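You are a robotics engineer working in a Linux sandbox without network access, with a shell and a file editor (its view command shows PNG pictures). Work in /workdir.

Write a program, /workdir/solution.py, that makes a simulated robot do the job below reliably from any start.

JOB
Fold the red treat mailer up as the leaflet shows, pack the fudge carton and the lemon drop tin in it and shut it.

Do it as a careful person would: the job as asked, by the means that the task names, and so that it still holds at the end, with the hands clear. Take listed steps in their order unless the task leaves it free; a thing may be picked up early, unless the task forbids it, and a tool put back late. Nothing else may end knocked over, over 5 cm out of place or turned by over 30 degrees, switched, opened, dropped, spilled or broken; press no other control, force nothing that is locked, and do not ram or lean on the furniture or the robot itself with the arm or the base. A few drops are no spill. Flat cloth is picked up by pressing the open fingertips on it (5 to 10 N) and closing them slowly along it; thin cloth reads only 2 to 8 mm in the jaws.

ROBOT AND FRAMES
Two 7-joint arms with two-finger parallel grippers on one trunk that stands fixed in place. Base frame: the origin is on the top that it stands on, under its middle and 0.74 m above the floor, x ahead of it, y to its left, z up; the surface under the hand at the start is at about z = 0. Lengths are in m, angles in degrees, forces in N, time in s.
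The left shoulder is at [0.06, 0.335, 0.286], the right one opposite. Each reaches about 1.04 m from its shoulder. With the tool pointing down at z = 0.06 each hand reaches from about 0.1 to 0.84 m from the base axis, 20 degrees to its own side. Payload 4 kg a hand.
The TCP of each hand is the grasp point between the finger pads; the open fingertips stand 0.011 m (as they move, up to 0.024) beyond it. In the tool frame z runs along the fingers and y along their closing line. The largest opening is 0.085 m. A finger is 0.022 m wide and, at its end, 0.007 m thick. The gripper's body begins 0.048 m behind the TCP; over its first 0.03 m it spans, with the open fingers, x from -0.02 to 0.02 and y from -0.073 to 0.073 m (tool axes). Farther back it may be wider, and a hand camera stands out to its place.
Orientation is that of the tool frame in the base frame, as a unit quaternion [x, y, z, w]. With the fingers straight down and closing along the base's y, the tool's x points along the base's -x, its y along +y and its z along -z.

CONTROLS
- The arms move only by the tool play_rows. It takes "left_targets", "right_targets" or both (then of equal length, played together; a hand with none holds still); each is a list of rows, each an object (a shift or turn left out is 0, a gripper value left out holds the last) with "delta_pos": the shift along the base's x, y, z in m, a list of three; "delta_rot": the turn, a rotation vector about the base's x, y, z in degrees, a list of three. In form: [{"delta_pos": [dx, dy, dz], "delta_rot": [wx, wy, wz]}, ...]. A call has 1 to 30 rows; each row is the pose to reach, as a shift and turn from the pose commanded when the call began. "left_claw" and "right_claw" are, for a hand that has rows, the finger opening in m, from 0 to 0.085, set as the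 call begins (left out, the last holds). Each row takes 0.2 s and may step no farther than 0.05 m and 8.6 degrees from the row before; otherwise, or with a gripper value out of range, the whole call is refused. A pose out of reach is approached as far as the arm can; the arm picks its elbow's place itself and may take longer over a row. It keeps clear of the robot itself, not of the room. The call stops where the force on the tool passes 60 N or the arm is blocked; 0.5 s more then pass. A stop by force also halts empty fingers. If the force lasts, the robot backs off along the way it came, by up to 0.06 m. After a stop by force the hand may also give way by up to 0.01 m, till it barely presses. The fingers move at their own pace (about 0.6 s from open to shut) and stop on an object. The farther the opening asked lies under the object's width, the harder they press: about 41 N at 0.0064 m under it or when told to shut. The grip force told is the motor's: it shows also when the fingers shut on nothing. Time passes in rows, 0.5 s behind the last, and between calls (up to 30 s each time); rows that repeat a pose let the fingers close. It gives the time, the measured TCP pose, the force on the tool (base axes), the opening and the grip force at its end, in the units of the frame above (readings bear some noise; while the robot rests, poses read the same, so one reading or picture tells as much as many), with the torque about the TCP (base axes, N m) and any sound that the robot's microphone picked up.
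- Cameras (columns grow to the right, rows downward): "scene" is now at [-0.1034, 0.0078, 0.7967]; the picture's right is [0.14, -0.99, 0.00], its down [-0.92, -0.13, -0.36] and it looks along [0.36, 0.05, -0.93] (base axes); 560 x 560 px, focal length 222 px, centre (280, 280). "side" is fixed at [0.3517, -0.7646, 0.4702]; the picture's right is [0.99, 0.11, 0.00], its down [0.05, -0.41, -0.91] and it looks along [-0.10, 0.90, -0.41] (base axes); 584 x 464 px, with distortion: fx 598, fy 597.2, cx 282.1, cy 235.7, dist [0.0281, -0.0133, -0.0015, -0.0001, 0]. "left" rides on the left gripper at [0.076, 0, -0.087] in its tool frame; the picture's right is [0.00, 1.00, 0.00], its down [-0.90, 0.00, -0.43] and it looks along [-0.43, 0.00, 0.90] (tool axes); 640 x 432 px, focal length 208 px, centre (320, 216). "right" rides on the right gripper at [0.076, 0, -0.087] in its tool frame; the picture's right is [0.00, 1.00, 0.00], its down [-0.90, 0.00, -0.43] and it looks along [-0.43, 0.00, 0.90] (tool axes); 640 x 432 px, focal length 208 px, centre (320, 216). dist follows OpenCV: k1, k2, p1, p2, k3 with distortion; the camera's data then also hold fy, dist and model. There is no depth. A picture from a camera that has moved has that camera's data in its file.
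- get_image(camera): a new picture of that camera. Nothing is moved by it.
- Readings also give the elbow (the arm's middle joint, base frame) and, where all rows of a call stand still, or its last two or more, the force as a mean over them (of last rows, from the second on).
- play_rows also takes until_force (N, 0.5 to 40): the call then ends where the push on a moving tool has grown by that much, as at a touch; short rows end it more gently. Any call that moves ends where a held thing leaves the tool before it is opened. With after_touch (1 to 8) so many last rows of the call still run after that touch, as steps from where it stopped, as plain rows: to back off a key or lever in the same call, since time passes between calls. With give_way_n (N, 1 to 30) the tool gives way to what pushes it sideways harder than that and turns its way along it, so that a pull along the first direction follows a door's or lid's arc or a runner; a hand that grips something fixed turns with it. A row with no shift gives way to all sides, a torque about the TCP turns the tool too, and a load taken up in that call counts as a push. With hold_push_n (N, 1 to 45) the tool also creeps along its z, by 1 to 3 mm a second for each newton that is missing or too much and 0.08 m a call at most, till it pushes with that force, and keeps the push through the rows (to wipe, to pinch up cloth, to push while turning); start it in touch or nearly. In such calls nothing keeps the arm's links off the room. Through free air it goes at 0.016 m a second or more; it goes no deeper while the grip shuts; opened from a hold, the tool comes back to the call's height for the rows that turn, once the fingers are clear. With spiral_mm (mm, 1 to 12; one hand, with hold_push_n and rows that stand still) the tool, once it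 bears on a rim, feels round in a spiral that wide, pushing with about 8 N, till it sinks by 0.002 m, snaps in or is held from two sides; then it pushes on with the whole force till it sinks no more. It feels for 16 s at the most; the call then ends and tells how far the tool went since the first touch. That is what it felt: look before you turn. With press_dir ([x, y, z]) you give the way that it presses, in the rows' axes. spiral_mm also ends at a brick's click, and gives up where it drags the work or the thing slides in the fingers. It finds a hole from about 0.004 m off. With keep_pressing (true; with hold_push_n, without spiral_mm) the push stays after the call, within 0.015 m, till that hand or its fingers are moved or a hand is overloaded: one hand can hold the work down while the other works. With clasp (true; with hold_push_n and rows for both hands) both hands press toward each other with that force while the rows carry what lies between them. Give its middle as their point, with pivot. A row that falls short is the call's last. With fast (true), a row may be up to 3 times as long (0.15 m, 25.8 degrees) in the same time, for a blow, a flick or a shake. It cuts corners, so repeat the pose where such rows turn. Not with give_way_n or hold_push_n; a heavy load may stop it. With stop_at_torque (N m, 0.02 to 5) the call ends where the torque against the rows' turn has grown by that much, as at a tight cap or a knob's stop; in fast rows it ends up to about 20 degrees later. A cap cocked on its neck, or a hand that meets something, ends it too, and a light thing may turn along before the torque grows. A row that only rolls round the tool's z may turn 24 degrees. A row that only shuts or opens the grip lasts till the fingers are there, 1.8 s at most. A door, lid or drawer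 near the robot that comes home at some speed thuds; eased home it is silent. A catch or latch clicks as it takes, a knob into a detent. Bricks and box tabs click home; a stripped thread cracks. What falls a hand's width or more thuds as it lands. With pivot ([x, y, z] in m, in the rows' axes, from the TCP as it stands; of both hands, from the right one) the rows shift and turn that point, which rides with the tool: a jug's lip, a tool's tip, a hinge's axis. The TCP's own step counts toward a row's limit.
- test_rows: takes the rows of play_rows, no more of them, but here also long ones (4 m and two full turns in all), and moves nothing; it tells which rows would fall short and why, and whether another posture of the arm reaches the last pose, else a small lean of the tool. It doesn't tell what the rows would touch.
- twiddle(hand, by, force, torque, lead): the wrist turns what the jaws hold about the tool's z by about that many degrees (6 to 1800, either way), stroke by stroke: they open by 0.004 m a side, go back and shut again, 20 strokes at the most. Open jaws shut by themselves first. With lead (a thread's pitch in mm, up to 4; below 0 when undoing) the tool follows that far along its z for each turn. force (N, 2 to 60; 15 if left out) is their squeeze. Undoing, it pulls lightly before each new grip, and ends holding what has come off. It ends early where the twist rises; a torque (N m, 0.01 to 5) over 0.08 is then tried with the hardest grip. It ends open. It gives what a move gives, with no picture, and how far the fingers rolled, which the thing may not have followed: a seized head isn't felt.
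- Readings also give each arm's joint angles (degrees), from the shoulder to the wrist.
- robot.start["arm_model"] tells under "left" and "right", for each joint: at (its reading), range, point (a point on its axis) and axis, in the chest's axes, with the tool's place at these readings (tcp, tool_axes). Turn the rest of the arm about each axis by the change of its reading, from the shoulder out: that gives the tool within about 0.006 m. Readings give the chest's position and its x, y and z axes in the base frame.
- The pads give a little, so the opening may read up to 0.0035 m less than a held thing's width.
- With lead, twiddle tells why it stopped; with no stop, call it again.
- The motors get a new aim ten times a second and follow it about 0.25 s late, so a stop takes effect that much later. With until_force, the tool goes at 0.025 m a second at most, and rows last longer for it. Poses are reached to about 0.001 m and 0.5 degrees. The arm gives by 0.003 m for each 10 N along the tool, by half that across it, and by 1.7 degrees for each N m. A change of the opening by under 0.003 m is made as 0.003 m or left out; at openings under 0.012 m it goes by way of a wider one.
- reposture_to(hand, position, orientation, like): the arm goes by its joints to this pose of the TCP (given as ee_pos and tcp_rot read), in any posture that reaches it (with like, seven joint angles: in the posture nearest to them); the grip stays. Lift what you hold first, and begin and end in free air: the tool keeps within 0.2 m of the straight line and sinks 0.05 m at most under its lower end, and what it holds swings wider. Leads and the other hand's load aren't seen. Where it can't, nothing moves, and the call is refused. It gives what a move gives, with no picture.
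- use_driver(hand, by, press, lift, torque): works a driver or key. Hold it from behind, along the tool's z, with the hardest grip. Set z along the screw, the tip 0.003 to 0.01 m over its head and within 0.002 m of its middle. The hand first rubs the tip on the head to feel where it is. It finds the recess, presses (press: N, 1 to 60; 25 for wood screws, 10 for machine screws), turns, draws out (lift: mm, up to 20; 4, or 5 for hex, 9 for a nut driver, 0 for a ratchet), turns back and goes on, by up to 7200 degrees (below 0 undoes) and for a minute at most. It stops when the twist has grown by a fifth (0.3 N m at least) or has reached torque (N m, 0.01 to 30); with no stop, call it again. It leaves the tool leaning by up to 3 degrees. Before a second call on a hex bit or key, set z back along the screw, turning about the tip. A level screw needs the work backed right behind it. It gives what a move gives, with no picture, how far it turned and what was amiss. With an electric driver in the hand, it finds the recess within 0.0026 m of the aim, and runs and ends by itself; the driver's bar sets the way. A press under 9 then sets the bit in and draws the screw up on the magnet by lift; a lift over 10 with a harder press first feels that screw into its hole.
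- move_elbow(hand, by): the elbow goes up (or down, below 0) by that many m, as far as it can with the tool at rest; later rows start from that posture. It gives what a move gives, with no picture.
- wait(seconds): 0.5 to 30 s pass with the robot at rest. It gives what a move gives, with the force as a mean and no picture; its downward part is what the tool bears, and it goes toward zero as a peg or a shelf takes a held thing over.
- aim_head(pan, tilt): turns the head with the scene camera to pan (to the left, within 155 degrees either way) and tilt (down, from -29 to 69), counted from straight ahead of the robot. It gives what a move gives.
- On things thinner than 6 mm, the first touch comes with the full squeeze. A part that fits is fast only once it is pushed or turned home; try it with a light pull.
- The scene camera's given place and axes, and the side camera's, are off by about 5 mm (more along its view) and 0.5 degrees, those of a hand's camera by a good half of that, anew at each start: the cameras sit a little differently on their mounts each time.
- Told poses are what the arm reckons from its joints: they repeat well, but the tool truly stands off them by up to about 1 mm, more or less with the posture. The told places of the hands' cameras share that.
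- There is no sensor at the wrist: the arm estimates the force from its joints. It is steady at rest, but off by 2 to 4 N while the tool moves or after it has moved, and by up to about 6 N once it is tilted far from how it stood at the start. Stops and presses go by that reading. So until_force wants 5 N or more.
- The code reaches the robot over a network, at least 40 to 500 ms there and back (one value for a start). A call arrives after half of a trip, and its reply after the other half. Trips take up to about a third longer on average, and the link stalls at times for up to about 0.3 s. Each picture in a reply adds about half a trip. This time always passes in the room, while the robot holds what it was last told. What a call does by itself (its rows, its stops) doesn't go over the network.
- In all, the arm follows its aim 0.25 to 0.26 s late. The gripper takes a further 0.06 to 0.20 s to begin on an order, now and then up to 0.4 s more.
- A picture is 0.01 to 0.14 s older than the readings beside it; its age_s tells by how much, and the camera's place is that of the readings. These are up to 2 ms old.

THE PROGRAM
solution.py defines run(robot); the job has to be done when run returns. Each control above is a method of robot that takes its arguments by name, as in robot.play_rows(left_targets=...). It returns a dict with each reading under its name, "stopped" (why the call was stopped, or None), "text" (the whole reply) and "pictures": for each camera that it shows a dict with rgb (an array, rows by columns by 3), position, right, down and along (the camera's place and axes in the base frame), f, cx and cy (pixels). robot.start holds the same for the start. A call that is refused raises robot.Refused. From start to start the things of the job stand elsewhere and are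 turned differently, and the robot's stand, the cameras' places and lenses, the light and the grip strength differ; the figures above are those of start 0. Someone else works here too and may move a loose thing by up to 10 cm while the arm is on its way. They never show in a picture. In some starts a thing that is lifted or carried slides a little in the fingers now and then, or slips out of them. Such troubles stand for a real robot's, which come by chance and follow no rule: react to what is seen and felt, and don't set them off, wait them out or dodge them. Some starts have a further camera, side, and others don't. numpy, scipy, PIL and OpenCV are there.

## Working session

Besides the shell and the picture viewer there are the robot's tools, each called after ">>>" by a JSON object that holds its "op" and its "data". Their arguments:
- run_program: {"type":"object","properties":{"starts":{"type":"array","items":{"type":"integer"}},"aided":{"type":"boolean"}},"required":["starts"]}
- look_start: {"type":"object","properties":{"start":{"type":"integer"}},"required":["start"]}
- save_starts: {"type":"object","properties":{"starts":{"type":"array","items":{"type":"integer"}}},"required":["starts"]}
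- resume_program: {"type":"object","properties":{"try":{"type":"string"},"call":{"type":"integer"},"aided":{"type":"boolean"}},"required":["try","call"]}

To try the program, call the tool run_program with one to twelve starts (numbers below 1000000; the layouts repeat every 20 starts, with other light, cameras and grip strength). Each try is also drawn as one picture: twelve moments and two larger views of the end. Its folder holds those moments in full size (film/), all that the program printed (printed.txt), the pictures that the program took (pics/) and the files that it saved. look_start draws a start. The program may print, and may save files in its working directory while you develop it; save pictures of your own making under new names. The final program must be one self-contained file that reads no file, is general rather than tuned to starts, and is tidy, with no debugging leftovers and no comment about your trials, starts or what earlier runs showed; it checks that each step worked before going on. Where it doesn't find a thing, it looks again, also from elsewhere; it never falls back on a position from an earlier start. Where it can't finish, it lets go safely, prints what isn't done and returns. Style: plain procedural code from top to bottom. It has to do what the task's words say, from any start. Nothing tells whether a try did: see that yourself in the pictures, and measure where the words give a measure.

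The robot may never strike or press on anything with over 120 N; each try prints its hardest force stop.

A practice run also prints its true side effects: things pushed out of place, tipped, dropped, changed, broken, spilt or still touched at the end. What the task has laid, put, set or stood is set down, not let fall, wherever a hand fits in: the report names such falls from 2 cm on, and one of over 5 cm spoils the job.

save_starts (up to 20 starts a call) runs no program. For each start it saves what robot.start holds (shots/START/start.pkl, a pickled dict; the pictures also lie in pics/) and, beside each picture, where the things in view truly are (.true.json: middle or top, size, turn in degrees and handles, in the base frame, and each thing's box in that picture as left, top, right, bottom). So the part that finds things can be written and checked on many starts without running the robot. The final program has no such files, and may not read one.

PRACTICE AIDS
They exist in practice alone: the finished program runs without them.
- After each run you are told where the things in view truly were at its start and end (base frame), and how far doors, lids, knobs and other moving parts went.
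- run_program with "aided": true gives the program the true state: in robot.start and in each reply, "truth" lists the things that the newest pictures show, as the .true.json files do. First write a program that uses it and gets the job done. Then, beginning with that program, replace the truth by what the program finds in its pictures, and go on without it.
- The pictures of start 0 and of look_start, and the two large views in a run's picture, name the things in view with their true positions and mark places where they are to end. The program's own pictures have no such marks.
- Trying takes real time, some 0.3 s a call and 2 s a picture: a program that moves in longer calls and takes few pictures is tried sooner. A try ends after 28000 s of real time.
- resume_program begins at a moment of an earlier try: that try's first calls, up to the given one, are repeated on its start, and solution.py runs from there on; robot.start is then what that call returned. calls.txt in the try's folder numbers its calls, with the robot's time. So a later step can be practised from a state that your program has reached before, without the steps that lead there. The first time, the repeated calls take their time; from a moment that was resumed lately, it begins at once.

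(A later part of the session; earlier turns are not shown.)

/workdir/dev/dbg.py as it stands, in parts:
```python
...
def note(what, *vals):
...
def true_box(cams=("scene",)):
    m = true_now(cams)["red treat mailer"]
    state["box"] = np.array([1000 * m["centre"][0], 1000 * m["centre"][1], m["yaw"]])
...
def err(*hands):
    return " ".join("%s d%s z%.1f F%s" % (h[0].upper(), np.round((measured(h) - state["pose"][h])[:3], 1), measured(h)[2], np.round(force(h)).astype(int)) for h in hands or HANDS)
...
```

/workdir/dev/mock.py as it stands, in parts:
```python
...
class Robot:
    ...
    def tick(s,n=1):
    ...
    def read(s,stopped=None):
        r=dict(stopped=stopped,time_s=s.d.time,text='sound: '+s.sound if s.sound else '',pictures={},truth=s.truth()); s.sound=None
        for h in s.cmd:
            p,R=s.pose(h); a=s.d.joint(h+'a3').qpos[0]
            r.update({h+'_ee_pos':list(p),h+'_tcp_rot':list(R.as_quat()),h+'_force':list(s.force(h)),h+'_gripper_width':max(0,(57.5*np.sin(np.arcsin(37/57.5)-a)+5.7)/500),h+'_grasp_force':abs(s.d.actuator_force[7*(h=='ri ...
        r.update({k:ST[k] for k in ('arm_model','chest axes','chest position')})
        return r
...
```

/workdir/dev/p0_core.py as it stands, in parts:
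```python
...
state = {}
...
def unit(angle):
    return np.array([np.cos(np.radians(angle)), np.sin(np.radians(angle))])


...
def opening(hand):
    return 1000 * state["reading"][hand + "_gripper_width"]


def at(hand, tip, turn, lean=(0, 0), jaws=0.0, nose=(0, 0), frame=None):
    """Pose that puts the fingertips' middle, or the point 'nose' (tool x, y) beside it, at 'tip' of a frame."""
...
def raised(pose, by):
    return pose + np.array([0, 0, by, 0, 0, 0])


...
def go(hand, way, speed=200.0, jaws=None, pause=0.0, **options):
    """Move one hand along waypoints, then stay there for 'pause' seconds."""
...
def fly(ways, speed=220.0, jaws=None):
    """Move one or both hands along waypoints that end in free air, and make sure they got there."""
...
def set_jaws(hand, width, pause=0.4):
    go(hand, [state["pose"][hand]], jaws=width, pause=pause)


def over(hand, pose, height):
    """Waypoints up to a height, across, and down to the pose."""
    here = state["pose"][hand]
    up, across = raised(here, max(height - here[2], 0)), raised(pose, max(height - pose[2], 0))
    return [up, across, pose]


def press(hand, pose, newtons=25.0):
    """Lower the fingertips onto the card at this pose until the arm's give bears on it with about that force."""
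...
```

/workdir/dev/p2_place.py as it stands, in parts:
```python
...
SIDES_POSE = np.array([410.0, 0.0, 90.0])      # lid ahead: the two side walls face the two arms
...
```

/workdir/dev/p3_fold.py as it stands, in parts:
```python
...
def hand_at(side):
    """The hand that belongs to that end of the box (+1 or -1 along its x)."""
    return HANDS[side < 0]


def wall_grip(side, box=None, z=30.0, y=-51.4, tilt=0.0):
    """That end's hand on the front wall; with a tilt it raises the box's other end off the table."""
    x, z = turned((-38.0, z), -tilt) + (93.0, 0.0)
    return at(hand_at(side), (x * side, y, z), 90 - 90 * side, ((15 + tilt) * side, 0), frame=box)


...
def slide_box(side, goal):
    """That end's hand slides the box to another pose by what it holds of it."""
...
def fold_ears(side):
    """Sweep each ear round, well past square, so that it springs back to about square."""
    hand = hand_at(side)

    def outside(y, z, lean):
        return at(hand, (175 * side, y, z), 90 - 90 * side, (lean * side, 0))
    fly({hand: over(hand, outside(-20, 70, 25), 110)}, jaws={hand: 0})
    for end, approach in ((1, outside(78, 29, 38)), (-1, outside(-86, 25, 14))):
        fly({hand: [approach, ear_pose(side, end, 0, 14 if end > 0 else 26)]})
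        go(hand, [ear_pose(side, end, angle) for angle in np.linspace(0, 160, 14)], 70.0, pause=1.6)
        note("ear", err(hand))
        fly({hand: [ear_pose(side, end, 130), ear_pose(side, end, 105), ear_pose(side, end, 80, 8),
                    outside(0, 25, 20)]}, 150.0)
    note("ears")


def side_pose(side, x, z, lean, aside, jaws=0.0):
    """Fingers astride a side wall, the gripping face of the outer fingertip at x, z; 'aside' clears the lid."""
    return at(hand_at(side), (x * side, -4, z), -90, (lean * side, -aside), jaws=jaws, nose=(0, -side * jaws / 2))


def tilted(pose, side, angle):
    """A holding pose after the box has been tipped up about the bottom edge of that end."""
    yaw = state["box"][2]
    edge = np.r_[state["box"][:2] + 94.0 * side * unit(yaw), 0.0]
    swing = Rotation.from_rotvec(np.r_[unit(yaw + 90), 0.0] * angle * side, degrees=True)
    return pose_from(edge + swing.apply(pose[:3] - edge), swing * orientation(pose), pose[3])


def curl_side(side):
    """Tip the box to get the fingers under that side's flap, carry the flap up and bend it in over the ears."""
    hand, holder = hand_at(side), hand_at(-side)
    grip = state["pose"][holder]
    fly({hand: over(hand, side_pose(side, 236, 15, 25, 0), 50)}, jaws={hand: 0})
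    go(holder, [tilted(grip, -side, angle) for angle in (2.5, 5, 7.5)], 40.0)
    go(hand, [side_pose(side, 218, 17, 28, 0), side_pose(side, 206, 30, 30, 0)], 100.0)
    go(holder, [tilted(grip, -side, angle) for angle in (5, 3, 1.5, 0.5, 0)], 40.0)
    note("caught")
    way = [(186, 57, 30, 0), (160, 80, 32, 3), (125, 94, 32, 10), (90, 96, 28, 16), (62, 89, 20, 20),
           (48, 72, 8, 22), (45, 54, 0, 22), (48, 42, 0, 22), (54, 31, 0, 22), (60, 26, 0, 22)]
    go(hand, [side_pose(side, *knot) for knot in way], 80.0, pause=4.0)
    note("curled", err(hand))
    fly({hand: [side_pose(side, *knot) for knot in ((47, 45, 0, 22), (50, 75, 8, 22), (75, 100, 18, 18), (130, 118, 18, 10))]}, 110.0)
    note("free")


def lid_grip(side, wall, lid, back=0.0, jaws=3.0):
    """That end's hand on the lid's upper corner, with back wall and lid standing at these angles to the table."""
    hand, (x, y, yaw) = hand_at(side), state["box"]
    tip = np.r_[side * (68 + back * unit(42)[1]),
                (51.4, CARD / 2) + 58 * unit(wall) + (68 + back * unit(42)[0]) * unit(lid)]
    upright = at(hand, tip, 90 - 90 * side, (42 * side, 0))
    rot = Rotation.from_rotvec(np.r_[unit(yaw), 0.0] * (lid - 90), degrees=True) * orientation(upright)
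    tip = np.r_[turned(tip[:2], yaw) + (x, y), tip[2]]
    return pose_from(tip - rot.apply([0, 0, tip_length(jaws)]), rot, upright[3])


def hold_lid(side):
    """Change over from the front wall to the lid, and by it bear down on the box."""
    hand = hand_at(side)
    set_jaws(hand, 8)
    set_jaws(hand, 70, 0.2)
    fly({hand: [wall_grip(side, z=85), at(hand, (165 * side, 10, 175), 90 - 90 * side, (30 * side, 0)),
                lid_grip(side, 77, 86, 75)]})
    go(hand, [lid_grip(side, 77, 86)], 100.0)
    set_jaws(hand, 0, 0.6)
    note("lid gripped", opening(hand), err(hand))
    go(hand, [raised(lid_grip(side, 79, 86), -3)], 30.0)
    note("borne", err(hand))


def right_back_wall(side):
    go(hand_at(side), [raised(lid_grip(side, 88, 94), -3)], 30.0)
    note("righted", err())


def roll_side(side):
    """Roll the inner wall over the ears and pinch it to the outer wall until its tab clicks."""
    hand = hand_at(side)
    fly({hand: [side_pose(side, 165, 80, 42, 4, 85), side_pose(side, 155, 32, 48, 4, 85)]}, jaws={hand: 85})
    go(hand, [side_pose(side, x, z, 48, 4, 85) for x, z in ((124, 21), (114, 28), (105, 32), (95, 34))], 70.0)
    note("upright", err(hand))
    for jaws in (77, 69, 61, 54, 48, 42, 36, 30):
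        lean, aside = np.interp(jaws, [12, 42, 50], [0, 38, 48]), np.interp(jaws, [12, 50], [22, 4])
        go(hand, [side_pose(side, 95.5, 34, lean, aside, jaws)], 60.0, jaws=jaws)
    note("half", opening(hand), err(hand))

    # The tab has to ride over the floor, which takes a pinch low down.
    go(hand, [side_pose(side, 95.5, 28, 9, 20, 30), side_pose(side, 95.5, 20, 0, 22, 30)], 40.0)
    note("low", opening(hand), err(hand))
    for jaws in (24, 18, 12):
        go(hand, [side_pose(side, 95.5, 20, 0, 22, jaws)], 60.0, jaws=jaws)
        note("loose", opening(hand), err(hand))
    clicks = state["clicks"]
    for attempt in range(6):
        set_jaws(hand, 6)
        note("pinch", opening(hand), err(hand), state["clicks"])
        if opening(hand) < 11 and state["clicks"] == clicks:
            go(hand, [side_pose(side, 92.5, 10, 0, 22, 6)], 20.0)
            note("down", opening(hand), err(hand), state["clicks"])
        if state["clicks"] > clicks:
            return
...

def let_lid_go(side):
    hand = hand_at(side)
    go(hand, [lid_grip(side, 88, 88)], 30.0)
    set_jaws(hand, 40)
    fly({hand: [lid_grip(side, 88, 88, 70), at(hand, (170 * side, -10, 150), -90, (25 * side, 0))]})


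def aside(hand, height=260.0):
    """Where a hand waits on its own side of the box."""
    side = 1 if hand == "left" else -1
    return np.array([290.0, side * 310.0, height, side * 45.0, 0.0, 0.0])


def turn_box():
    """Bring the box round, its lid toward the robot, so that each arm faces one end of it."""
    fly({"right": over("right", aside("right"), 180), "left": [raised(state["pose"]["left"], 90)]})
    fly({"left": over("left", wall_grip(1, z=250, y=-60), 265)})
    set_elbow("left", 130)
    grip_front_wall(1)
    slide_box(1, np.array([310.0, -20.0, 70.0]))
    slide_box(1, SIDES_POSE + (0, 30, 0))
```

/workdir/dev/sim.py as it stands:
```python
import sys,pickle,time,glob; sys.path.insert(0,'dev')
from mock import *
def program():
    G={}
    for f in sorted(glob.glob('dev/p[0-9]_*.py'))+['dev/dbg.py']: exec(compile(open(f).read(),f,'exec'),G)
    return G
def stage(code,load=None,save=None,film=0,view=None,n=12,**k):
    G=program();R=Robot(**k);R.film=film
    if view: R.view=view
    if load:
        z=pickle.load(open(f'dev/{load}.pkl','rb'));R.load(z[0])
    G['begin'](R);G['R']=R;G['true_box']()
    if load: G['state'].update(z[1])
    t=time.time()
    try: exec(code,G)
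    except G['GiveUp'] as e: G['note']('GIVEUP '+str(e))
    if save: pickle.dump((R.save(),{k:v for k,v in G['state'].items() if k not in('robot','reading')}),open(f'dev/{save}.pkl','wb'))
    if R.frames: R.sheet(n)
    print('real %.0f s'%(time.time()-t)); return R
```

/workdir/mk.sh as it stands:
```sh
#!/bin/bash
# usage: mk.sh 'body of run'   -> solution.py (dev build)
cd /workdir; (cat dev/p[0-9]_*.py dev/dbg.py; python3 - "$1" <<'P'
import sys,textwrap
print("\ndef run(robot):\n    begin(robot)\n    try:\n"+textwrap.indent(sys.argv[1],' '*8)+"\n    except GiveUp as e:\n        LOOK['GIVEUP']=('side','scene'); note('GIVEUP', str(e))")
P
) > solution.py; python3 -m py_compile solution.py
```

```bash
cd /workdir
python3 - <<'E'
s=open('dev/p3_fold.py').read()
a=s.index('    fly({hand: over(hand, side_pose(side, 236, 15');b=s.index('    note("caught")')
s=s[:a]+'''    fly({hand: over(hand, side_pose(side, 236, 13, 27, 0), 50)}, jaws={hand: 0})
    go(holder, [tilted(grip, -side, angle) for angle in (3, 6, 9)], 40.0)
    go(hand, [side_pose(side, 208, 12, 33, 0)], 60.0)
    go(holder, [tilted(grip, -side, angle) for angle in (6, 3, 1.5, 0.5, 0)], 40.0)
'''+s[b:]
s=s.replace("way = [(186, 57, 30, 0), (160","way = [(197, 37, 33, 0), (184, 57, 32, 0), (160")
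a=s.index('def hold_lid');b=s.index('def right_back_wall')
s=s[:a]+'''def hold_lid(side):
    """Take the lid's corner with that end's hand, and by it bear down on the box."""
    hand = hand_at(side)
    fly({hand: [at(hand, (165 * side, 10, 175), 90 - 90 * side, (30 * side, 0)), lid_grip(side, 77, 84, 75)]},
        jaws={hand: 70})
    go(hand, [lid_grip(side, 77, 84)], 100.0)
    set_jaws(hand, 0, 0.6)
    note("lid gripped", opening(hand), err(hand))


def bear_down(side, wall):
    go(hand_at(side), [raised(lid_grip(side, wall, wall + 7), -3)], 30.0)
    note("borne", err(hand_at(side)))


'''+s[s.index('def roll_side'):]
a=s.index('def let_lid_go');b=s.index('def aside')
s=s[:a]+'''def let_lid_go(side, wall):
    hand = hand_at(side)
    go(hand, [lid_grip(side, wall, wall + 3)], 30.0)
    set_jaws(hand, 40)
    fly({hand: [lid_grip(side, wall, wall + 3, 70), at(hand, (180 * side, -10, 160), -90, (25 * side, 0))]})


def fold_sides():
    set_jaws("right", 8)
    set_jaws("right", 40, 0.2)
    fly({"right": [wall_grip(-1, z=85)]})
    hold_lid(-1)
    bear_down(-1, 77)
    curl_side(1)
    hold_lid(1)
    let_lid_go(-1, 77)
    slide_box(1, SIDES_POSE + (0, 35, 0))
    bear_down(1, 77)
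    curl_side(-1)
    bear_down(1, 88)
    roll_side(-1)
    set_jaws("right", 0)
    let_lid_go(1, 88)
    slide_box(-1, SIDES_POSE + (0, -20, 0))
    roll_side(1)


'''+s[b:]
s=s.replace("np.linspace(0, 160, 14)], 70.0, pause=1.6)","np.linspace(0, 160, 14)], 70.0, pause=3.0)")
open('dev/p3_fold.py','w').write(s)
E
cat > t.py <<'E'
import sys; sys.path.insert(0,'dev')
from sim import *
stage('''
ONLY[0]="^(bw|fw|[rl][oiw][wt])";true_box();ELB[0]=1;state["clicks"]=0
for j,v in (("fw",80),("bw",72),("tf",28),("rlw",0),("llw",0),("lid",0),("rbe",72),("lbe",72)): R.m.qpos_spring[R.m.joint(j).qposadr[0]]=np.radians(v)
R.d.qpos[R.m.joint("tf").qposadr[0]]=np.radians(36)
for j in ("rlw","llw"): R.d.qpos[R.m.joint(j).qposadr[0]]=0
R.tick(20);true_box()
fold_sides()''',load='ears',save='sides')
E
python3 t.py | grep -v "^ *[0-9]* \(loose\|low\|half\)" | sed 's/ d\[[^]]*\]//;s/[LR]pad[ab]~[rl][oi]w:[0-9]* //g' | cut -c1-220
```

```text
 212 lid gripped 2.5 R z143.8 F[0 0 1] | off -0.6 -5.3 0.0 tilt 0 bw=72 fw=86 riw=2 rwt=-2 || Rwrist~WIDE:17 Rq4~LIMIT:1 Rpada~llw:5 Rpadb~llw:5 E r74..255 q6>56
 213 borne R z143.3 F[-2  2 11] | off -0.5 -5.1 0.1 tilt 1 bw=72 fw=86 riw=2 rwt=-2 || Rpada~llw:4 Rpadb~llw:4 Rq4~LIMIT:1 E r196..196 q6>67
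 221 caught  | off 0.2 -5.0 0.1 tilt 1 bw=71 fw=85 low=6 riw=6 row=12 rwt=4 || Lwrist~WIDE:6 Rpada~llw:4 Rpadb~llw:4 Rwrist~WIDE:23 Rwrist~HOLE:1 Rq4~LIMIT:2 E l108..218 q6>58 r195..229 q6>67
 231 curled L z49.3 F[-2 -3  4] | off 1.8 -4.0 0.4 tilt 1 bw=71 fw=85 low=2 riw=90 row=88 rwt=64 || Rpada~llw:5 Rpadb~llw:4 Lbka~riwtab:1 Lbka~riw:1 Lbkb~riw:4 Lfolb~riw:2 E l38..215 q6>60
 234 free  | off 1.4 -4.8 0.1 tilt 1 bw=71 fw=84 low=2 riw=53 row=51 rwt=36 || Rpada~llw:4 Rpadb~llw:4 Lbkb~riw:3 Lfolb~riw:1 Lpadb~riwtab:2 E l38..147 q6>67
 241 lid gripped 2.5 L z143.6 F[-1  0  0] | off 1.2 -5.1 -0.1 tilt 1 bw=71 fw=84 low=2 riw=53 row=50 rwt=36 || Rpada~llw:5 Rpadb~llw:3 Lpada~rlw:5 Lpadb~rlw:5 E l139..212 q6>66
 249 slid  | off -0.2 -1.0 0.0 tilt 1 bw=76 fw=83 low=3 riw=53 row=49 rwt=36 || Rwrist~HOLE:16 Lpada~rlw:7 Lpadb~rlw:5 Rpada~llw:6 Rpadb~llw:3 Rq4~LIMIT:5 Rwrist~WIDE:14 Lq4~LIMIT:1 E l148..171 q6>70 r197..262 q6>62
 250 borne L z141.5 F[0 1 3] | off -0.8 -1.2 0.1 tilt 0 bw=76 fw=83 low=3 riw=53 row=49 rwt=36 || Lpada~rlw:4 Lpadb~rlw:4 Lq4~LIMIT:1 E l169..169 q6>73
 256 caught  | off -1.5 -1.1 0.0 tilt 0 bw=76 fw=83 liw=4 low=14 lwt=5 riw=53 row=49 rwt=36 || Lpada~rlw:4 Lpadb~rlw:5 Lwrist~WIDE:28 Lq4~LIMIT:2 E l169..209 q6>73 r227..242 q6>53
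 266 curled R z49.0 F[0 2 3] | off -1.1 -1.7 0.3 tilt 0 bw=76 fw=83 liw=86 low=88 lwt=69 riw=53 row=49 rwt=36 || Lpada~rlw:4 Lpadb~rlw:5 Rbkb~liwtab:1 Rbkb~liw:1 Rbka~liw:4 E r49..234 q6>56
 269 free  | off -1.5 -1.4 0.0 tilt 0 bw=75 fw=82 liw=50 low=51 lwt=39 riw=53 row=49 rwt=36 || Lpada~rlw:5 Lpadb~rlw:5 Rbka~liw:2 Rpada~liwtab:1 E r50..163 q6>64
 271 borne L z143.3 F[-2 -1  5] | off -1.3 -2.8 0.1 tilt 0 bw=84 fw=82 liw=50 low=47 lwt=39 riw=53 row=46 rwt=36 || Lpada~rlw:5 Lpadb~rlw:5 E l160..167 q6>74
 275 upright R z73.1 F[ 1 -4  0] | off -0.5 -3.2 0.1 tilt 0 bw=85 fw=82 liw=50 low=89 lwt=38 riw=53 row=46 rwt=36 || Lpada~rlw:4 Lpadb~rlw:5 E r181..240 q6>61
 289 pinch 9.1 R z43.5 F[ 0 -4  3] 0 | off 0.0 -3.5 0.1 tilt 0 bw=85 fw=82 liw=108 low=90 lwt=73 riw=53 row=46 rwt=36 || Lpada~rlw:4 Lpadb~rlw:5 E r61..61 q6>75
 290 down 9.2 R z39.6 F[-3 -2 25] 1 | off 0.8 -3.6 -0.2 tilt 0 bw=85 fw=82 liw=94 low=90 lwt=87 riw=52 row=46 rwt=35 || Lpada~rlw:5 Lpadb~rlw:5 E r59..61 q6>74
 299 slid  | off 2.8 -3.7 0.1 tilt 0 bw=82 fw=83 liw=89 low=89 lwt=92 riw=51 row=40 rwt=34 || Lpada~rlw:5 Lpadb~rlw:5 Lwrist~WIDE:19 E l162..229 q6>66 r59..80 q6>72
 303 upright L z73.0 F[0 3 0] | off 1.9 -3.5 0.0 tilt 1 bw=84 fw=84 liw=89 low=90 lwt=92 riw=51 row=89 rwt=34 || Lb~CURL:3 E l184..223 q6>67
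 317 pinch 9.1 L z43.6 F[-2  6  4] 1 | off 0.5 -1.3 -0.1 tilt 0 bw=88 fw=87 liw=84 low=90 lwt=97 riw=108 row=90 rwt=72 || E l48..48 q6>78
 319 down 9.2 L z39.5 F[-2  5 25] 2 | off 0.3 -1.1 -0.2 tilt 0 bw=89 fw=88 liw=84 low=90 lwt=97 riw=95 row=90 rwt=86 || E l46..47 q6>77
real 13 s
```

```bash
cd /workdir && python3 - <<'E'
s=open('dev/p3_fold.py').read()
s=s.replace("side * (68 + back * unit(42)[1])","side * (72 + back * unit(36)[1])").replace("(68 + back * unit(42)[0])","(68 + back * unit(36)[0])").replace("(42 * side, 0))","(36 * side, 0))")
s=s.replace("SIDES_POSE + (0, 35, 0)","SIDES_POSE + (0, 30, 0)").replace("slide_box(-1, SIDES_POSE + (0, -20, 0))","slide_box(-1, SIDES_POSE + (0, -30, 0))")
open('dev/p3_fold.py','w').write(s)
E
./mk.sh 'state["box"]=np.array([410.,-30,90]);true_box(("side",));ONLY[0]="^(bw|fw|[rl][oiw][wt]|[rl][bf]e)";state["clicks"]=0
for k in ("ears","caught","curled","low","pinch","down","slid"): LOOK[k]=("side","scene")
fold_ears(1);fold_sides()'
```

```text
(no output)
```

>>> {"op": "resume_program", "data": {"try": "044_start13", "call": 82, "aided": true}}

```text
start 13: the program ran to its end; ended at 325 s after 110 calls; force stops 0; side effects: treat box lid is still touched; treat box right dust is still touched; picture: runs/048_start13/film.png
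truly, at the start (base frame, m): red treat mailer middle [0.36, -0.087, 0.002], turned -29.0 degrees; fudge carton middle [0.44, -0.376, 0.009], turned -93.0 degrees; red treat mailer inside top [0.362, -0.084, 0.003], turned -29.0 degrees; lemon drop tin middle [0.256, -0.338, 0.009], turned -63.0 degrees; red treat mailer back wall middle [0.399, -0.017, 0.002], turned to -0.0 degrees (shut 90.0, open 0.0); red treat mailer front wall middle [0.321, -0.157, 0.002], turned to 0.0 degrees (shut 90.0, open 0.0); red treat mailer left back ear middle [0.3, 0.037, 0.002], turned to 0.0 degrees (shut 90.0, open 0.0); red treat mailer left outer wall middle [0.253, -0.027, 0.002], turned to -0.0 degrees (shut 90.0, open 0.0); red treat mailer right back ear middle [0.497, -0.073, 0.002], turned to 0.0 degrees (shut 90.0, open 0.0); red treat mailer lid middle [0.438, 0.052, 0.002], turned to -0.0 degrees (shut 90.0, open 0.0); red treat mailer right outer wall middle [0.467, -0.147, 0.002], turned to -0.0 degrees (shut 90.0, open 0.0); red treat mailer left wall top middle [0.225, -0.011, 0.002], turned to -0.0 degrees (shut 90.0, open 0.0); red treat mailer left front ear middle [0.223, -0.101, 0.002], turned to -0.0 degrees (shut 90.0, open 0.0); red treat mailer left lid wing middle [0.348, 0.103, 0.002], turned to 0.0 degrees (shut 90.0, open 0.0); red treat mailer right front ear middle [0.419, -0.211, 0.002], turned to -0.0 degrees (shut 90.0, open 0.0); red treat mailer right wall top middle [0.495, -0.163, 0.002], turned to -0.0 degrees (shut 90.0, open 0.0)
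truly, at the end (base frame, m): red treat mailer middle [0.407, 0.029, 0.002], turned 90.0 degrees; fudge carton middle [0.44, -0.376, 0.009], turned -93.0 degrees; red treat mailer inside top [0.403, 0.029, 0.003], turned 90.0 degrees; lemon drop tin middle [0.256, -0.338, 0.009], turned -63.0 degrees; red treat mailer left front ear middle [0.438, -0.061, 0.03], turned to 89.5 degrees (shut 90.0, open 0.0); red treat mailer left inner wall middle [0.407, -0.057, 0.033], turned to 104.9 degrees (shut 90.0, open 0.0); red treat mailer left outer wall middle [0.408, -0.064, 0.031], turned to 89.7 degrees (shut 90.0, open 0.0); red treat mailer left wall top middle [0.407, -0.061, 0.061], turned to 74.1 degrees (shut 90.0, open 0.0); red treat mailer right lid wing middle [0.361, 0.132, 0.11], turned to 0.1 degrees (shut 90.0, open 0.0); red treat mailer right inner wall middle [0.407, 0.144, 0.071], turned to 56.7 degrees (shut 90.0, open 0.0); red treat mailer left lid wing middle [0.361, -0.074, 0.11], turned to -1.3 degrees (shut 90.0, open 0.0); red treat mailer tuck flap middle [0.382, 0.029, 0.178], turned to 35.8 degrees (shut 90.0, open 0.0); red treat mailer lid middle [0.361, 0.029, 0.109], turned to 3.4 degrees (shut 90.0, open 0.0); red treat mailer front wall middle [0.46, 0.03, 0.03], turned to 87.6 degrees (shut 90.0, open 0.0); red treat mailer back wall middle [0.356, 0.029, 0.031], turned to 91.3 degrees (shut 90.0, open 0.0); red treat mailer right wall top middle [0.407, 0.163, 0.048], turned to 29.4 degrees (shut 90.0, open 0.0)
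truly, parts that move: red treat mailer back wall turns from 90 (shut) to 0 (open) degrees: -0 at the start, -0 to 91.5 on the way, 91.3 at the end; red treat mailer front wall turns from 90 (shut) to 0 (open) degrees: 0 at the start, 0 to 89.6 on the way, 87.6 at the end; red treat mailer left back ear turns from 90 (shut) to 0 (open) degrees: 0 at the start, 0 to 89.5 on the way, 89.5 at the end; red treat mailer left outer wall turns from 90 (shut) to 0 (open) degrees: -0 at the start, -0 to 90 on the way, 89.7 at the end; red treat mailer right back ear turns from 90 (shut) to 0 (open) degrees: 0 at the start, -0.7 to 146.9 on the way, 87.3 at the end; red treat mailer lid turns from 90 (shut) to 0 (open) degrees: -0 at the start, -0 to 5.3 on the way, 3.4 at the end; red treat mailer right outer wall turns from 90 (shut) to 0 (open) degrees: -0 at the start, -0 to 88.5 on the way, 48.6 at the end; red treat mailer left wall top turns from 90 (shut) to 0 (open) degrees: -0 at the start, -0 to 77.8 on the way, 74.1 at the end
90 riw=57 row=49 rwt=30
 263 borne L d[-0.   0.3  3.4] z145.5 F[ 0 -1  9]
 269 caught  | off -1.0 4.0 0.0 tilt 0 lbe=79 lfe=88 liw=6 low=11 lwt=7 rbe=82 riw=57 row=49 rwt=29
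 279 curled R d[ 0.2 -0.1  0.1] z48.4 F[1 0 2] | off -1.0 4.0 0.0 tilt 0 bw=82 fw=88 lbe=89 lfe=89 liw=77 low=88 lwt=78 riw=57
 281 free 
 283 borne L d[-0.5  0.2  2.6] z146.3 F[-2  1  7]
 286 upright R d[ 1.  -2.5 -0.7] z72.2 F[ 1 -6  2]
 296 half 30.4 R d[ 0.8 -0.3  0.3] z61.1 F[ 0 -2  2]
 297 low 30.4 R d[ 0.6 -0.1 -0. ] z41.8 F[2 1 4] | off -0.0 3.0 0.0 tilt 0 bw=91 fw=88 lbe=89 lfe=89 liw=79 low=88 lwt=78 riw=57
 299 loose 24.3 R d[ 0.   0.5 -0.6] z41.6 F[ 0 -1  1]
 300 loose 17.9 R d[ 0.2 -0.2  0.1] z42.5 F[1 1 2]
 301 loose 12.9 R d[-0.3  0.5 -0.2] z42.3 F[0 2 1]
 302 pinch 9.1 R d[ 0.6 -0.8  0.1] z42.6 F[2 0 3] 0 | off -1.0 3.0 0.0 tilt 0 bw=91 fw=88 lbe=90 lfe=90 liw=110 low=90 lwt=70 riw=57
 304 down 9.5 R d[ 0.9 -1.   7.5] z40.0 F[ 0 -5 19] 0 | off -1.0 3.0 0.0 tilt 0 bw=91 fw=88 lbe=90 lfe=90 liw=106 low=90 lwt=74 riw=57
 306 pinch 9.1 R d[-0.2 -0.4 -0.5] z42.0 F[ 1 -2  1] 0 | off -1.0 3.0 0.0 tilt 0 bw=91 fw=88 lbe=90 lfe=90 liw=106 low=90 lwt=74 riw=57
 308 down 9.1 R d[ 0.8 -0.7  6.4] z38.9 F[ 0 -3 15] 0 | off -1.0 3.0 0.0 tilt 0 bw=91 fw=88 lbe=90 lfe=90 liw=105 low=90 lwt=75 riw=57
 310 pinch 9.1 R d[ 0.  -0.2 -0.5] z42.0 F[ 2 -2  1] 0 | off -1.0 3.0 0.0 tilt 0 bw=91 fw=88 lbe=90 lfe=90 liw=106 low=90 lwt=75 riw=57
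 312 down 9.1 R d[ 0.  -0.7  9.5] z42.0 F[-3 -5 22] 0 | off -1.0 3.0 0.0 tilt 0 bw=91 fw=88 lbe=90 lfe=90 liw=105 low=90 lwt=75 riw=57
 314 pinch 9.1 R d[ 0.7 -0.4 -0.4] z42.1 F[ 2 -2  2] 0 | off -1.0 3.0 0.0 tilt 0 bw=91 fw=88 lbe=90 lfe=90 liw=106 low=90 lwt=75 riw=57
 316 down 9.1 R d[ 0.8 -0.7  9.5] z42.0 F[-2 -5 23] 0 | off -1.0 3.0 0.0 tilt 0 bw=91 fw=88 lbe=90 lfe=90 liw=105 low=90 lwt=75 riw=57
 318 pinch 9.1 R d[ 0.2 -0.1 -0.1] z42.4 F[ 0 -1  1] 0 | off -1.0 3.0 0.0 tilt 0 bw=91 fw=88 lbe=90 lfe=90 liw=106 low=90 lwt=74 riw=57
 319 down 9.1 R d[ 0.3 -0.4  9.8] z42.3 F[-4 -4 22] 0 | off -1.0 3.0 0.0 tilt 0 bw=91 fw=88 lbe=90 lfe=90 liw=106 low=90 lwt=75 riw=57
 322 pinch 9.1 R d[-0.1 -0.2 -0. ] z42.5 F[ 4 -1  1] 0 | off -1.0 3.0 0.0 tilt 0 bw=91 fw=88 lbe=90 lfe=90 liw=106 low=90 lwt=74 riw=57
 323 down 9.1 R d[ 0.  -0.5  9.8] z42.3 F[-2 -4 22] 0 | off -1.0 3.0 0.0 tilt 0 bw=91 fw=88 lbe=90 lfe=90 liw=106 low=90 lwt=75 riw=57
 324 GIVEUP a side wall's tab does not click | off -1.0 3.0 0.0 tilt 0 bw=91 fw=88 lbe=90 lfe=90 liw=105 low=90 lwt=74 riw=57
```

```bash
cd /workdir && python3 - <<'E'
s=open('dev/p3_fold.py').read()
a=s.index('    clicks = state["clicks"]');b=s.index('def let_lid_go')
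s=s[:a]+'''    for attempt in range(4):
        set_jaws(hand, 0)
        if opening(hand) < 10.5:
            break
        set_jaws(hand, opening(hand) + 5)
    set_jaws(hand, 7)
    go(hand, [side_pose(side, 93, 10, 0, 22, 7)], 20.0)
    note("down", opening(hand), err(hand), state["clicks"])


def seat_side(side):
    """Let go of the rolled wall and press it home from above."""
    hand = hand_at(side)
    go(hand, [side_pose(side, 94.5, 17, 0, 22, 9)], 30.0, jaws=20)
    fly({hand: [side_pose(side, 90, 76, 0, 22)]}, 100.0)
    note("released", state["clicks"])
    set_jaws(hand, 0, 0.2)
    press(hand, side_pose(side, 89, 66, 0, 22), 28)
    note("pressed", err(hand), state["clicks"])
    fly({hand: [side_pose(side, 89, 80, 0, 22)]})


'''+s[b:]
s=s.replace('''    roll_side(-1)
    set_jaws("right", 0)
    let_lid_go(1, 88)
    slide_box(-1, SIDES_POSE + (0, -30, 0))
    roll_side(1)
''','''    roll_side(-1)
    seat_side(-1)
    finish_sides()


def finish_sides():
    fly({"right": [side_pose(-1, 90, 80, 0, 22), side_pose(-1, 90, 30, 0, 22)]}, 100.0, jaws={"right": 24})
    set_jaws("right", 0)
    let_lid_go(1, 88)
    slide_box(-1, SIDES_POSE + (0, -30, 0))
    roll_side(1)
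    seat_side(1)
''')
open('dev/p3_fold.py','w').write(s)
E
awk '$2>296 && $2<306' runs/048_start13/calls.txt | tr '\n' ';'; head -20 runs/048_start13/printed.txt | cut -c1-170
./mk.sh 'state["box"]=SIDES_POSE+(0,30,0);ONLY[0]="^(bw|fw|[rl][oiw][wt])";state["clicks"]=0
for k in ("released","pressed","down"): LOOK[k]=("side","scene")
state["pose"]["left"]=raised(lid_grip(1,88,95),-3)
set_jaws("right",0);set_jaws("right",7);go("right", [side_pose(-1, 93, 10, 0, 22, 7)], 20.0);note("down",err())
seat_side(-1);finish_sides()'
```

```text
143 297.2 s play_rows;144 297.2 s get_image;145 297.3 s get_image;146 298.6 s play_rows;147 299.9 s play_rows;148 301.1 s play_rows;149 302.5 s play_rows;150 302.5 s get_image;151 302.6 s get_image;152 303.8 s play_rows;153 303.9 s get_image;154 303.9 s get_image;155 304.9 s play_rows; 207 ear L d[0.1 0.5 0.2] z45.2 F[ 1  2 -1]
 217 ear L d[-0.5  0.2 -0.1] z52.2 F[ 0  0 -1]
 219 ears  | off -1.0 -0.0 0.0 tilt 0 bw=72 fw=90 lbe=79 lfe=89 rbe=82 rfe=90
 228 lid gripped 2.7 R d[ 0.6 -0.5  0.2] z145.3 F[1 1 2]
 228 borne R d[ 0.7 -0.5  3.2] z145.3 F[0 1 9]
 236 caught  | off -1.0 1.0 0.0 tilt 0 bw=79 lbe=79 lfe=89 rbe=82 rfe=90 riw=6 row=12 rwt=7
 245 curled L d[-0.4 -0.6  0.1] z48.4 F[ 1 -2  1] | off -1.0 -0.0 0.0 tilt 0 bw=79 fw=88 lbe=79 rbe=89 rfe=90 riw=100 row=88 rwt=55
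 248 free 
 255 lid gripped 2.7 L d[-0.1  0.2 -0.2] z144.9 F[1 0 1]
 262 slid  | off -1.0 5.0 0.0 tilt 0 bw=82 fw=88 rbe=82 rfe=90 riw=57 row=49 rwt=30
 263 borne L d[-0.   0.3  3.4] z145.5 F[ 0 -1  9]
 269 caught  | off -1.0 4.0 0.0 tilt 0 lbe=79 lfe=88 liw=6 low=11 lwt=7 rbe=82 riw=57 row=49 rwt=29
 279 curled R d[ 0.2 -0.1  0.1] z48.4 F[1 0 2] | off -1.0 4.0 0.0 tilt 0 bw=82 fw=88 lbe=89 lfe=89 liw=77 low=88 lwt=78 riw=57
 281 free 
 283 borne L d[-0.5  0.2  2.6] z146.3 F[-2  1  7]
 286 upright R d[ 1.  -2.5 -0.7] z72.2 F[ 1 -6  2]
 296 half 30.4 R d[ 0.8 -0.3  0.3] z61.1 F[ 0 -2  2]
 297 low 30.4 R d[ 0.6 -0.1 -0. ] z41.8 F[2 1 4] | off -0.0 3.0 0.0 tilt 0 bw=91 fw=88 lbe=89 lfe=89 liw=79 low=88 lwt=78 riw=57
 299 loose 24.3 R d[ 0.   0.5 -0.6] z41.6 F[ 0 -1  1]
 300 loose 17.9 R d[ 0.2 -0.2  0.1] z42.5 F[1 1 2]
```

>>> {"op": "resume_program", "data": {"try": "048_start13", "call": 148, "aided": true}}

```text
start 13: the program ran to its end; ended at 350 s after 50 calls; force stops 0; side effects: treat box right inner is still touched; treat box left side is still touched; treat box left inner is still touched; picture: runs/049_start13/film.png
truly, at the start (base frame, m): red treat mailer middle [0.36, -0.087, 0.002], turned -29.0 degrees; fudge carton middle [0.44, -0.376, 0.009], turned -93.0 degrees; red treat mailer inside top [0.362, -0.084, 0.003], turned -29.0 degrees; lemon drop tin middle [0.256, -0.338, 0.009], turned -63.0 degrees; red treat mailer back wall middle [0.399, -0.017, 0.002], turned to -0.0 degrees (shut 90.0, open 0.0); red treat mailer front wall middle [0.321, -0.157, 0.002], turned to 0.0 degrees (shut 90.0, open 0.0); red treat mailer left back ear middle [0.3, 0.037, 0.002], turned to 0.0 degrees (shut 90.0, open 0.0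); red treat mailer left outer wall middle [0.253, -0.027, 0.002], turned to -0.0 degrees (shut 90.0, open 0.0); red treat mailer right back ear middle [0.497, -0.073, 0.002], turned to 0.0 degrees (shut 90.0, open 0.0); red treat mailer lid middle [0.438, 0.052, 0.002], turned to -0.0 degrees (shut 90.0, open 0.0); red treat mailer right outer wall middle [0.467, -0.147, 0.002], turned to -0.0 degrees (shut 90.0, open 0.0); red treat mailer left wall top middle [0.225, -0.011, 0.002], turned to -0.0 degrees (shut 90.0, open 0.0); red treat mailer left front ear middle [0.223, -0.101, 0.002], turned to -0.0 degrees (shut 90.0, open 0.0); red treat mailer left lid wing middle [0.348, 0.103, 0.002], turned to 0.0 degrees (shut 90.0, open 0.0); red treat mailer right front ear middle [0.419, -0.211, 0.002], turned to -0.0 degrees (shut 90.0, open 0.0); red treat mailer right wall top middle [0.495, -0.163, 0.002], turned to -0.0 degrees (shut 90.0, open 0.0)
truly, at the end (base frame, m): red treat mailer middle [0.407, -0.031, 0.002], turned 90.0 degrees; fudge carton middle [0.44, -0.376, 0.009], turned -93.0 degrees; lemon drop tin middle [0.256, -0.338, 0.009], turned -63.0 degrees; red treat mailer left wall top middle [0.407, -0.121, 0.06], turned to 93.5 degrees (shut 90.0, open 0.0); red treat mailer left front ear middle [0.437, -0.122, 0.03], turned to 89.5 degrees (shut 90.0, open 0.0); red treat mailer left inner wall middle [0.407, -0.118, 0.031], turned to 87.0 degrees (shut 90.0, open 0.0); red treat mailer left outer wall middle [0.407, -0.125, 0.031], turned to 90.0 degrees (shut 90.0, open 0.0); red treat mailer right inner wall middle [0.407, 0.074, 0.065], turned to 72.0 degrees (shut 90.0, open 0.0); red treat mailer right lid wing middle [0.357, 0.072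, 0.11], turned to 0.0 degrees (shut 90.0, open 0.0); red treat mailer right wall top middle [0.408, 0.099, 0.05], turned to 32.4 degrees (shut 90.0, open 0.0); red treat mailer right front ear middle [0.437, 0.059, 0.03], turned to 89.7 degrees (shut 90.0, open 0.0); red treat mailer right outer wall middle [0.408, 0.081, 0.024], turned to 50.5 degrees (shut 90.0, open 0.0); red treat mailer right back ear middle [0.379, 0.06, 0.029], turned to 86.6 degrees (shut 90.0, open 0.0); red treat mailer left lid wing middle [0.356, -0.134, 0.11], turned to -1.3 degrees (shut 90.0, open 0.0); red treat mailer front wall middle [0.459, -0.032, 0.03], turned to 88.9 degrees (shut 90.0, open 0.0); red treat mailer lid middle [0.357, -0.031, 0.11], turned to 0.2 degrees (shut 90.0, open 0.0)
truly, parts that move: red treat mailer back wall turns from 90 (shut) to 0 (open) degrees: -0 at the start, -0 to 91.5 on the way, 90.5 at the end; red treat mailer front wall turns from 90 (shut) to 0 (open) degrees: 0 at the start, 0 to 89.6 on the way, 88.9 at the end; red treat mailer left back ear turns from 90 (shut) to 0 (open) degrees: 0 at the start, 0 to 90 on the way, 89.5 at the end; red treat mailer left outer wall turns from 90 (shut) to 0 (open) degrees: -0 at the start, -0 to 90.4 on the way, 90 at the end; red treat mailer right back ear turns from 90 (shut) to 0 (open) degrees: 0 at the start, -0.7 to 146.9 on the way, 86.6 at the end; red treat mailer lid turns from 90 (shut) to 0 (open) degrees: -0 at the start, -0 to 5.3 on the way, 0.2 at the end; red treat mailer right outer wall turns from 90 (shut) to 0 (open) degrees: -0 at the start, -0 to 90.5 on the way, 50.5 at the end; red treat mailer left wall top turns from 90 (shut) to 0 (open) degrees: -0 at the start, -0 to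 94 on the way, 93.5 at the end
 305 down L d[ 0.4 -0.2  2.5] z146.2 F[0 0 7] R d[ 0.9 -0.7  9.8] z42.3 F[-2 -5 23] | off -1.0 3.0 0.0 tilt 0 bw=91 fw=88 liw=108 low=90 lwt=72 riw=57
 307 released 0 | off -1.0 3.0 0.0 tilt 0 liw=107 low=90 lwt=72 riw=57 rwt=29
 310 pressed R d[ 0.5  0.6 11. ] z86.2 F[-3 -1 24] 1 | off -1.0 3.0 0.0 tilt 0 fw=88 liw=85 low=90 lwt=94 riw=57 rwt=29
 322 slid 
 325 upright L d[0.2 0.6 0.1] z73.0 F[ 1  3 -1]
 334 half 29.3 L d[0.4 0.8 1.1] z61.9 F[0 1 1]
 336 low 29.3 L d[-0.2  0.3 -0.1] z41.7 F[2 0 3]
 338 loose 23.2 L d[ 0.   0.1 -0.5] z41.7 F[ 0 -3 -1]
 339 loose 16.0 L d[ 0.3  0.4 -0.4] z42.0 F[ 2 -2  1]
 340 loose 12.2 L d[-0.  -0.5 -0.1] z42.4 F[ 0 -4 -1]
 343 down 9.1 L d[ 1.  -0.3  4. ] z36.5 F[1 0 7] 1 | off -1.0 3.0 0.0 tilt 0 fw=89 liw=87 low=90 lwt=94 riw=119 row=90 rwt=60
 346 released 1 | off -2.0 3.0 0.0 tilt 0 liw=87 low=90 lwt=94 riw=74 row=58 rwt=33
 349 pressed L d[ 0.2 -0.6 11.3] z86.2 F[-4  3 21] 1 | off -2.0 3.0 0.0 tilt 0 liw=87 low=90 lwt=94 riw=84 row=51 rwt=37
```

```bash
cd /workdir
python3 - <<'E'
s=open('dev/p3_fold.py').read()
a=s.index('    way = [(197, 37');b=s.index('    note("curled"')
s=s[:a]+'''    way = (197, 37, 33, 0), (184, 57, 32, 0), (160, 80, 32, 3), (125, 94, 32, 10), (90, 96, 28, 16), (62, 89, 20, 20)
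    go(hand, [side_pose(side, *knot) for knot in way], 80.0)
    bear_down(-side, 87)
    way = (48, 72, 8, 22), (45, 54, 0, 22), (48, 42, 0, 22), (54, 31, 0, 22), (60, 26, 0, 22)
    go(hand, [side_pose(side, *knot) for knot in way], 80.0, pause=4.0)
'''+s[b:]
s=s.replace("raised(lid_grip(side, wall, wall + 7), -3)","raised(lid_grip(side, wall, min(wall + 7, 92)), -3)")
s=s.replace("def hold_lid(side):","def hold_lid(side, wall):").replace("lid_grip(side, 77, 84, 75)","lid_grip(side, wall, wall + 5, 75)").replace("[lid_grip(side, 77, 84)]","[lid_grip(side, wall, wall + 5)]")
s=s.replace("hold_lid(-1)\n","hold_lid(-1, 77)\n").replace("hold_lid(1)\n    let_lid_go(-1, 77)","hold_lid(1, 87)\n    let_lid_go(-1, 87)")
s=s.replace('''    set_jaws(hand, 7)
    go(hand, [side_pose(side, 93, 10, 0, 22, 7)], 20.0)
''','''    go(hand, [side_pose(side, 94, 12, 0, 22, 9)], 20.0)
''')
s=s.replace("    bear_down(1, 88)\n","").replace("let_lid_go(1, 88)","let_lid_go(1, 87)")
open('dev/p3_fold.py','w').write(s)
E
python3 t.py | grep -v "^ *[0-9]* \(loose\|low\|half\|borne\|free\|lid\|slid\|upright\)" | sed 's/ d\[[^]]*\]//;s/[LR]pad[ab]~[rl][oil]w:[0-9]* //g' | cut -c1-200
awk '$2>217 && $2<222' runs/048_start13/calls.txt | tr '\n' ';'
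./mk.sh 'state["box"]=np.array([410.,-30,90]);ONLY[0]="^(bw|fw|lid|[rl][oiw][wt])";state["clicks"]=0
for k in ("curled","low","loose","down","released","pressed"): LOOK[k]=("side",)
fold_sides()'
```

```text
 221 caught  | off 0.7 -5.3 0.1 tilt 1 bw=71 fw=85 low=6 riw=6 row=12 rwt=4 || Lwrist~WIDE:6 Rwrist~WIDE:3 Rq4~LIMIT:2 E l108..218 q6>58 r192..213 q6>59
 233 curled L z49.3 F[-2 -3  4] | off 2.1 -4.8 -0.1 tilt 1 bw=81 fw=85 low=2 riw=72 row=88 rwt=82 || Lbkb~riw:3 Lfolb~riw:4 E l38..88 q6>79
 258 caught  | off -1.0 -1.7 0.0 tilt 0 bw=75 fw=83 liw=4 low=14 lwt=5 riw=41 row=50 rwt=47 || Rwrist~WIDE:6 Lwrist~WIDE:4 Lq4~LIMIT:2 E l163..190 q6>65 r236..246 q6>52
 270 curled R z48.9 F[0 1 2] | off -1.4 -4.1 -0.2 tilt 0 bw=83 fw=82 liw=68 low=88 lwt=86 riw=41 row=47 rwt=47 || Rbka~liw:3 E r54..108 q6>76
 292 down 8.2 R z42.3 F[-3 -2 27] 1 | off 0.7 -4.8 0.2 tilt 0 bw=83 fw=83 liw=101 low=90 lwt=80 riw=40 row=46 rwt=47 || E r64..66 q6>74
 294 released 1 | off -0.8 -4.5 0.2 tilt 0 bw=83 fw=83 liw=96 low=89 lwt=83 riw=40 row=46 rwt=47 || E r66..80 q6>74
 297 pressed R z86.7 F[-3  1 29] 1 | off -0.9 -4.6 0.2 tilt 0 bw=83 fw=83 liw=87 low=89 lwt=92 riw=40 row=46 rwt=47 || Rpada~lwt:14 Rpadb~lwt:5 E r74..80 q6>78
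 328 down 8.3 L z41.8 F[-2  3 26] 2 | off -0.3 -4.4 0.1 tilt 0 bw=83 fw=84 liw=100 low=90 lwt=81 riw=97 row=90 rwt=84 || E l44..46 q6>77
 330 released 2 | off 0.6 -4.4 0.2 tilt 0 bw=83 fw=84 liw=100 low=89 lwt=81 riw=95 row=89 rwt=84 || E l45..59 q6>78
 333 pressed L z86.7 F[-3 -1 29] 2 | off 0.6 -4.5 0.1 tilt 0 bw=83 fw=84 liw=100 low=89 lwt=81 riw=87 row=89 rwt=93 || Lpada~rwt:5 Lpadb~rwt:15 E l54..59 q6>82
real 13 s
90 218.6 s play_rows;91 218.6 s get_image;92 218.7 s get_image;93 219.9 s play_rows;94 221.2 s play_rows;
```

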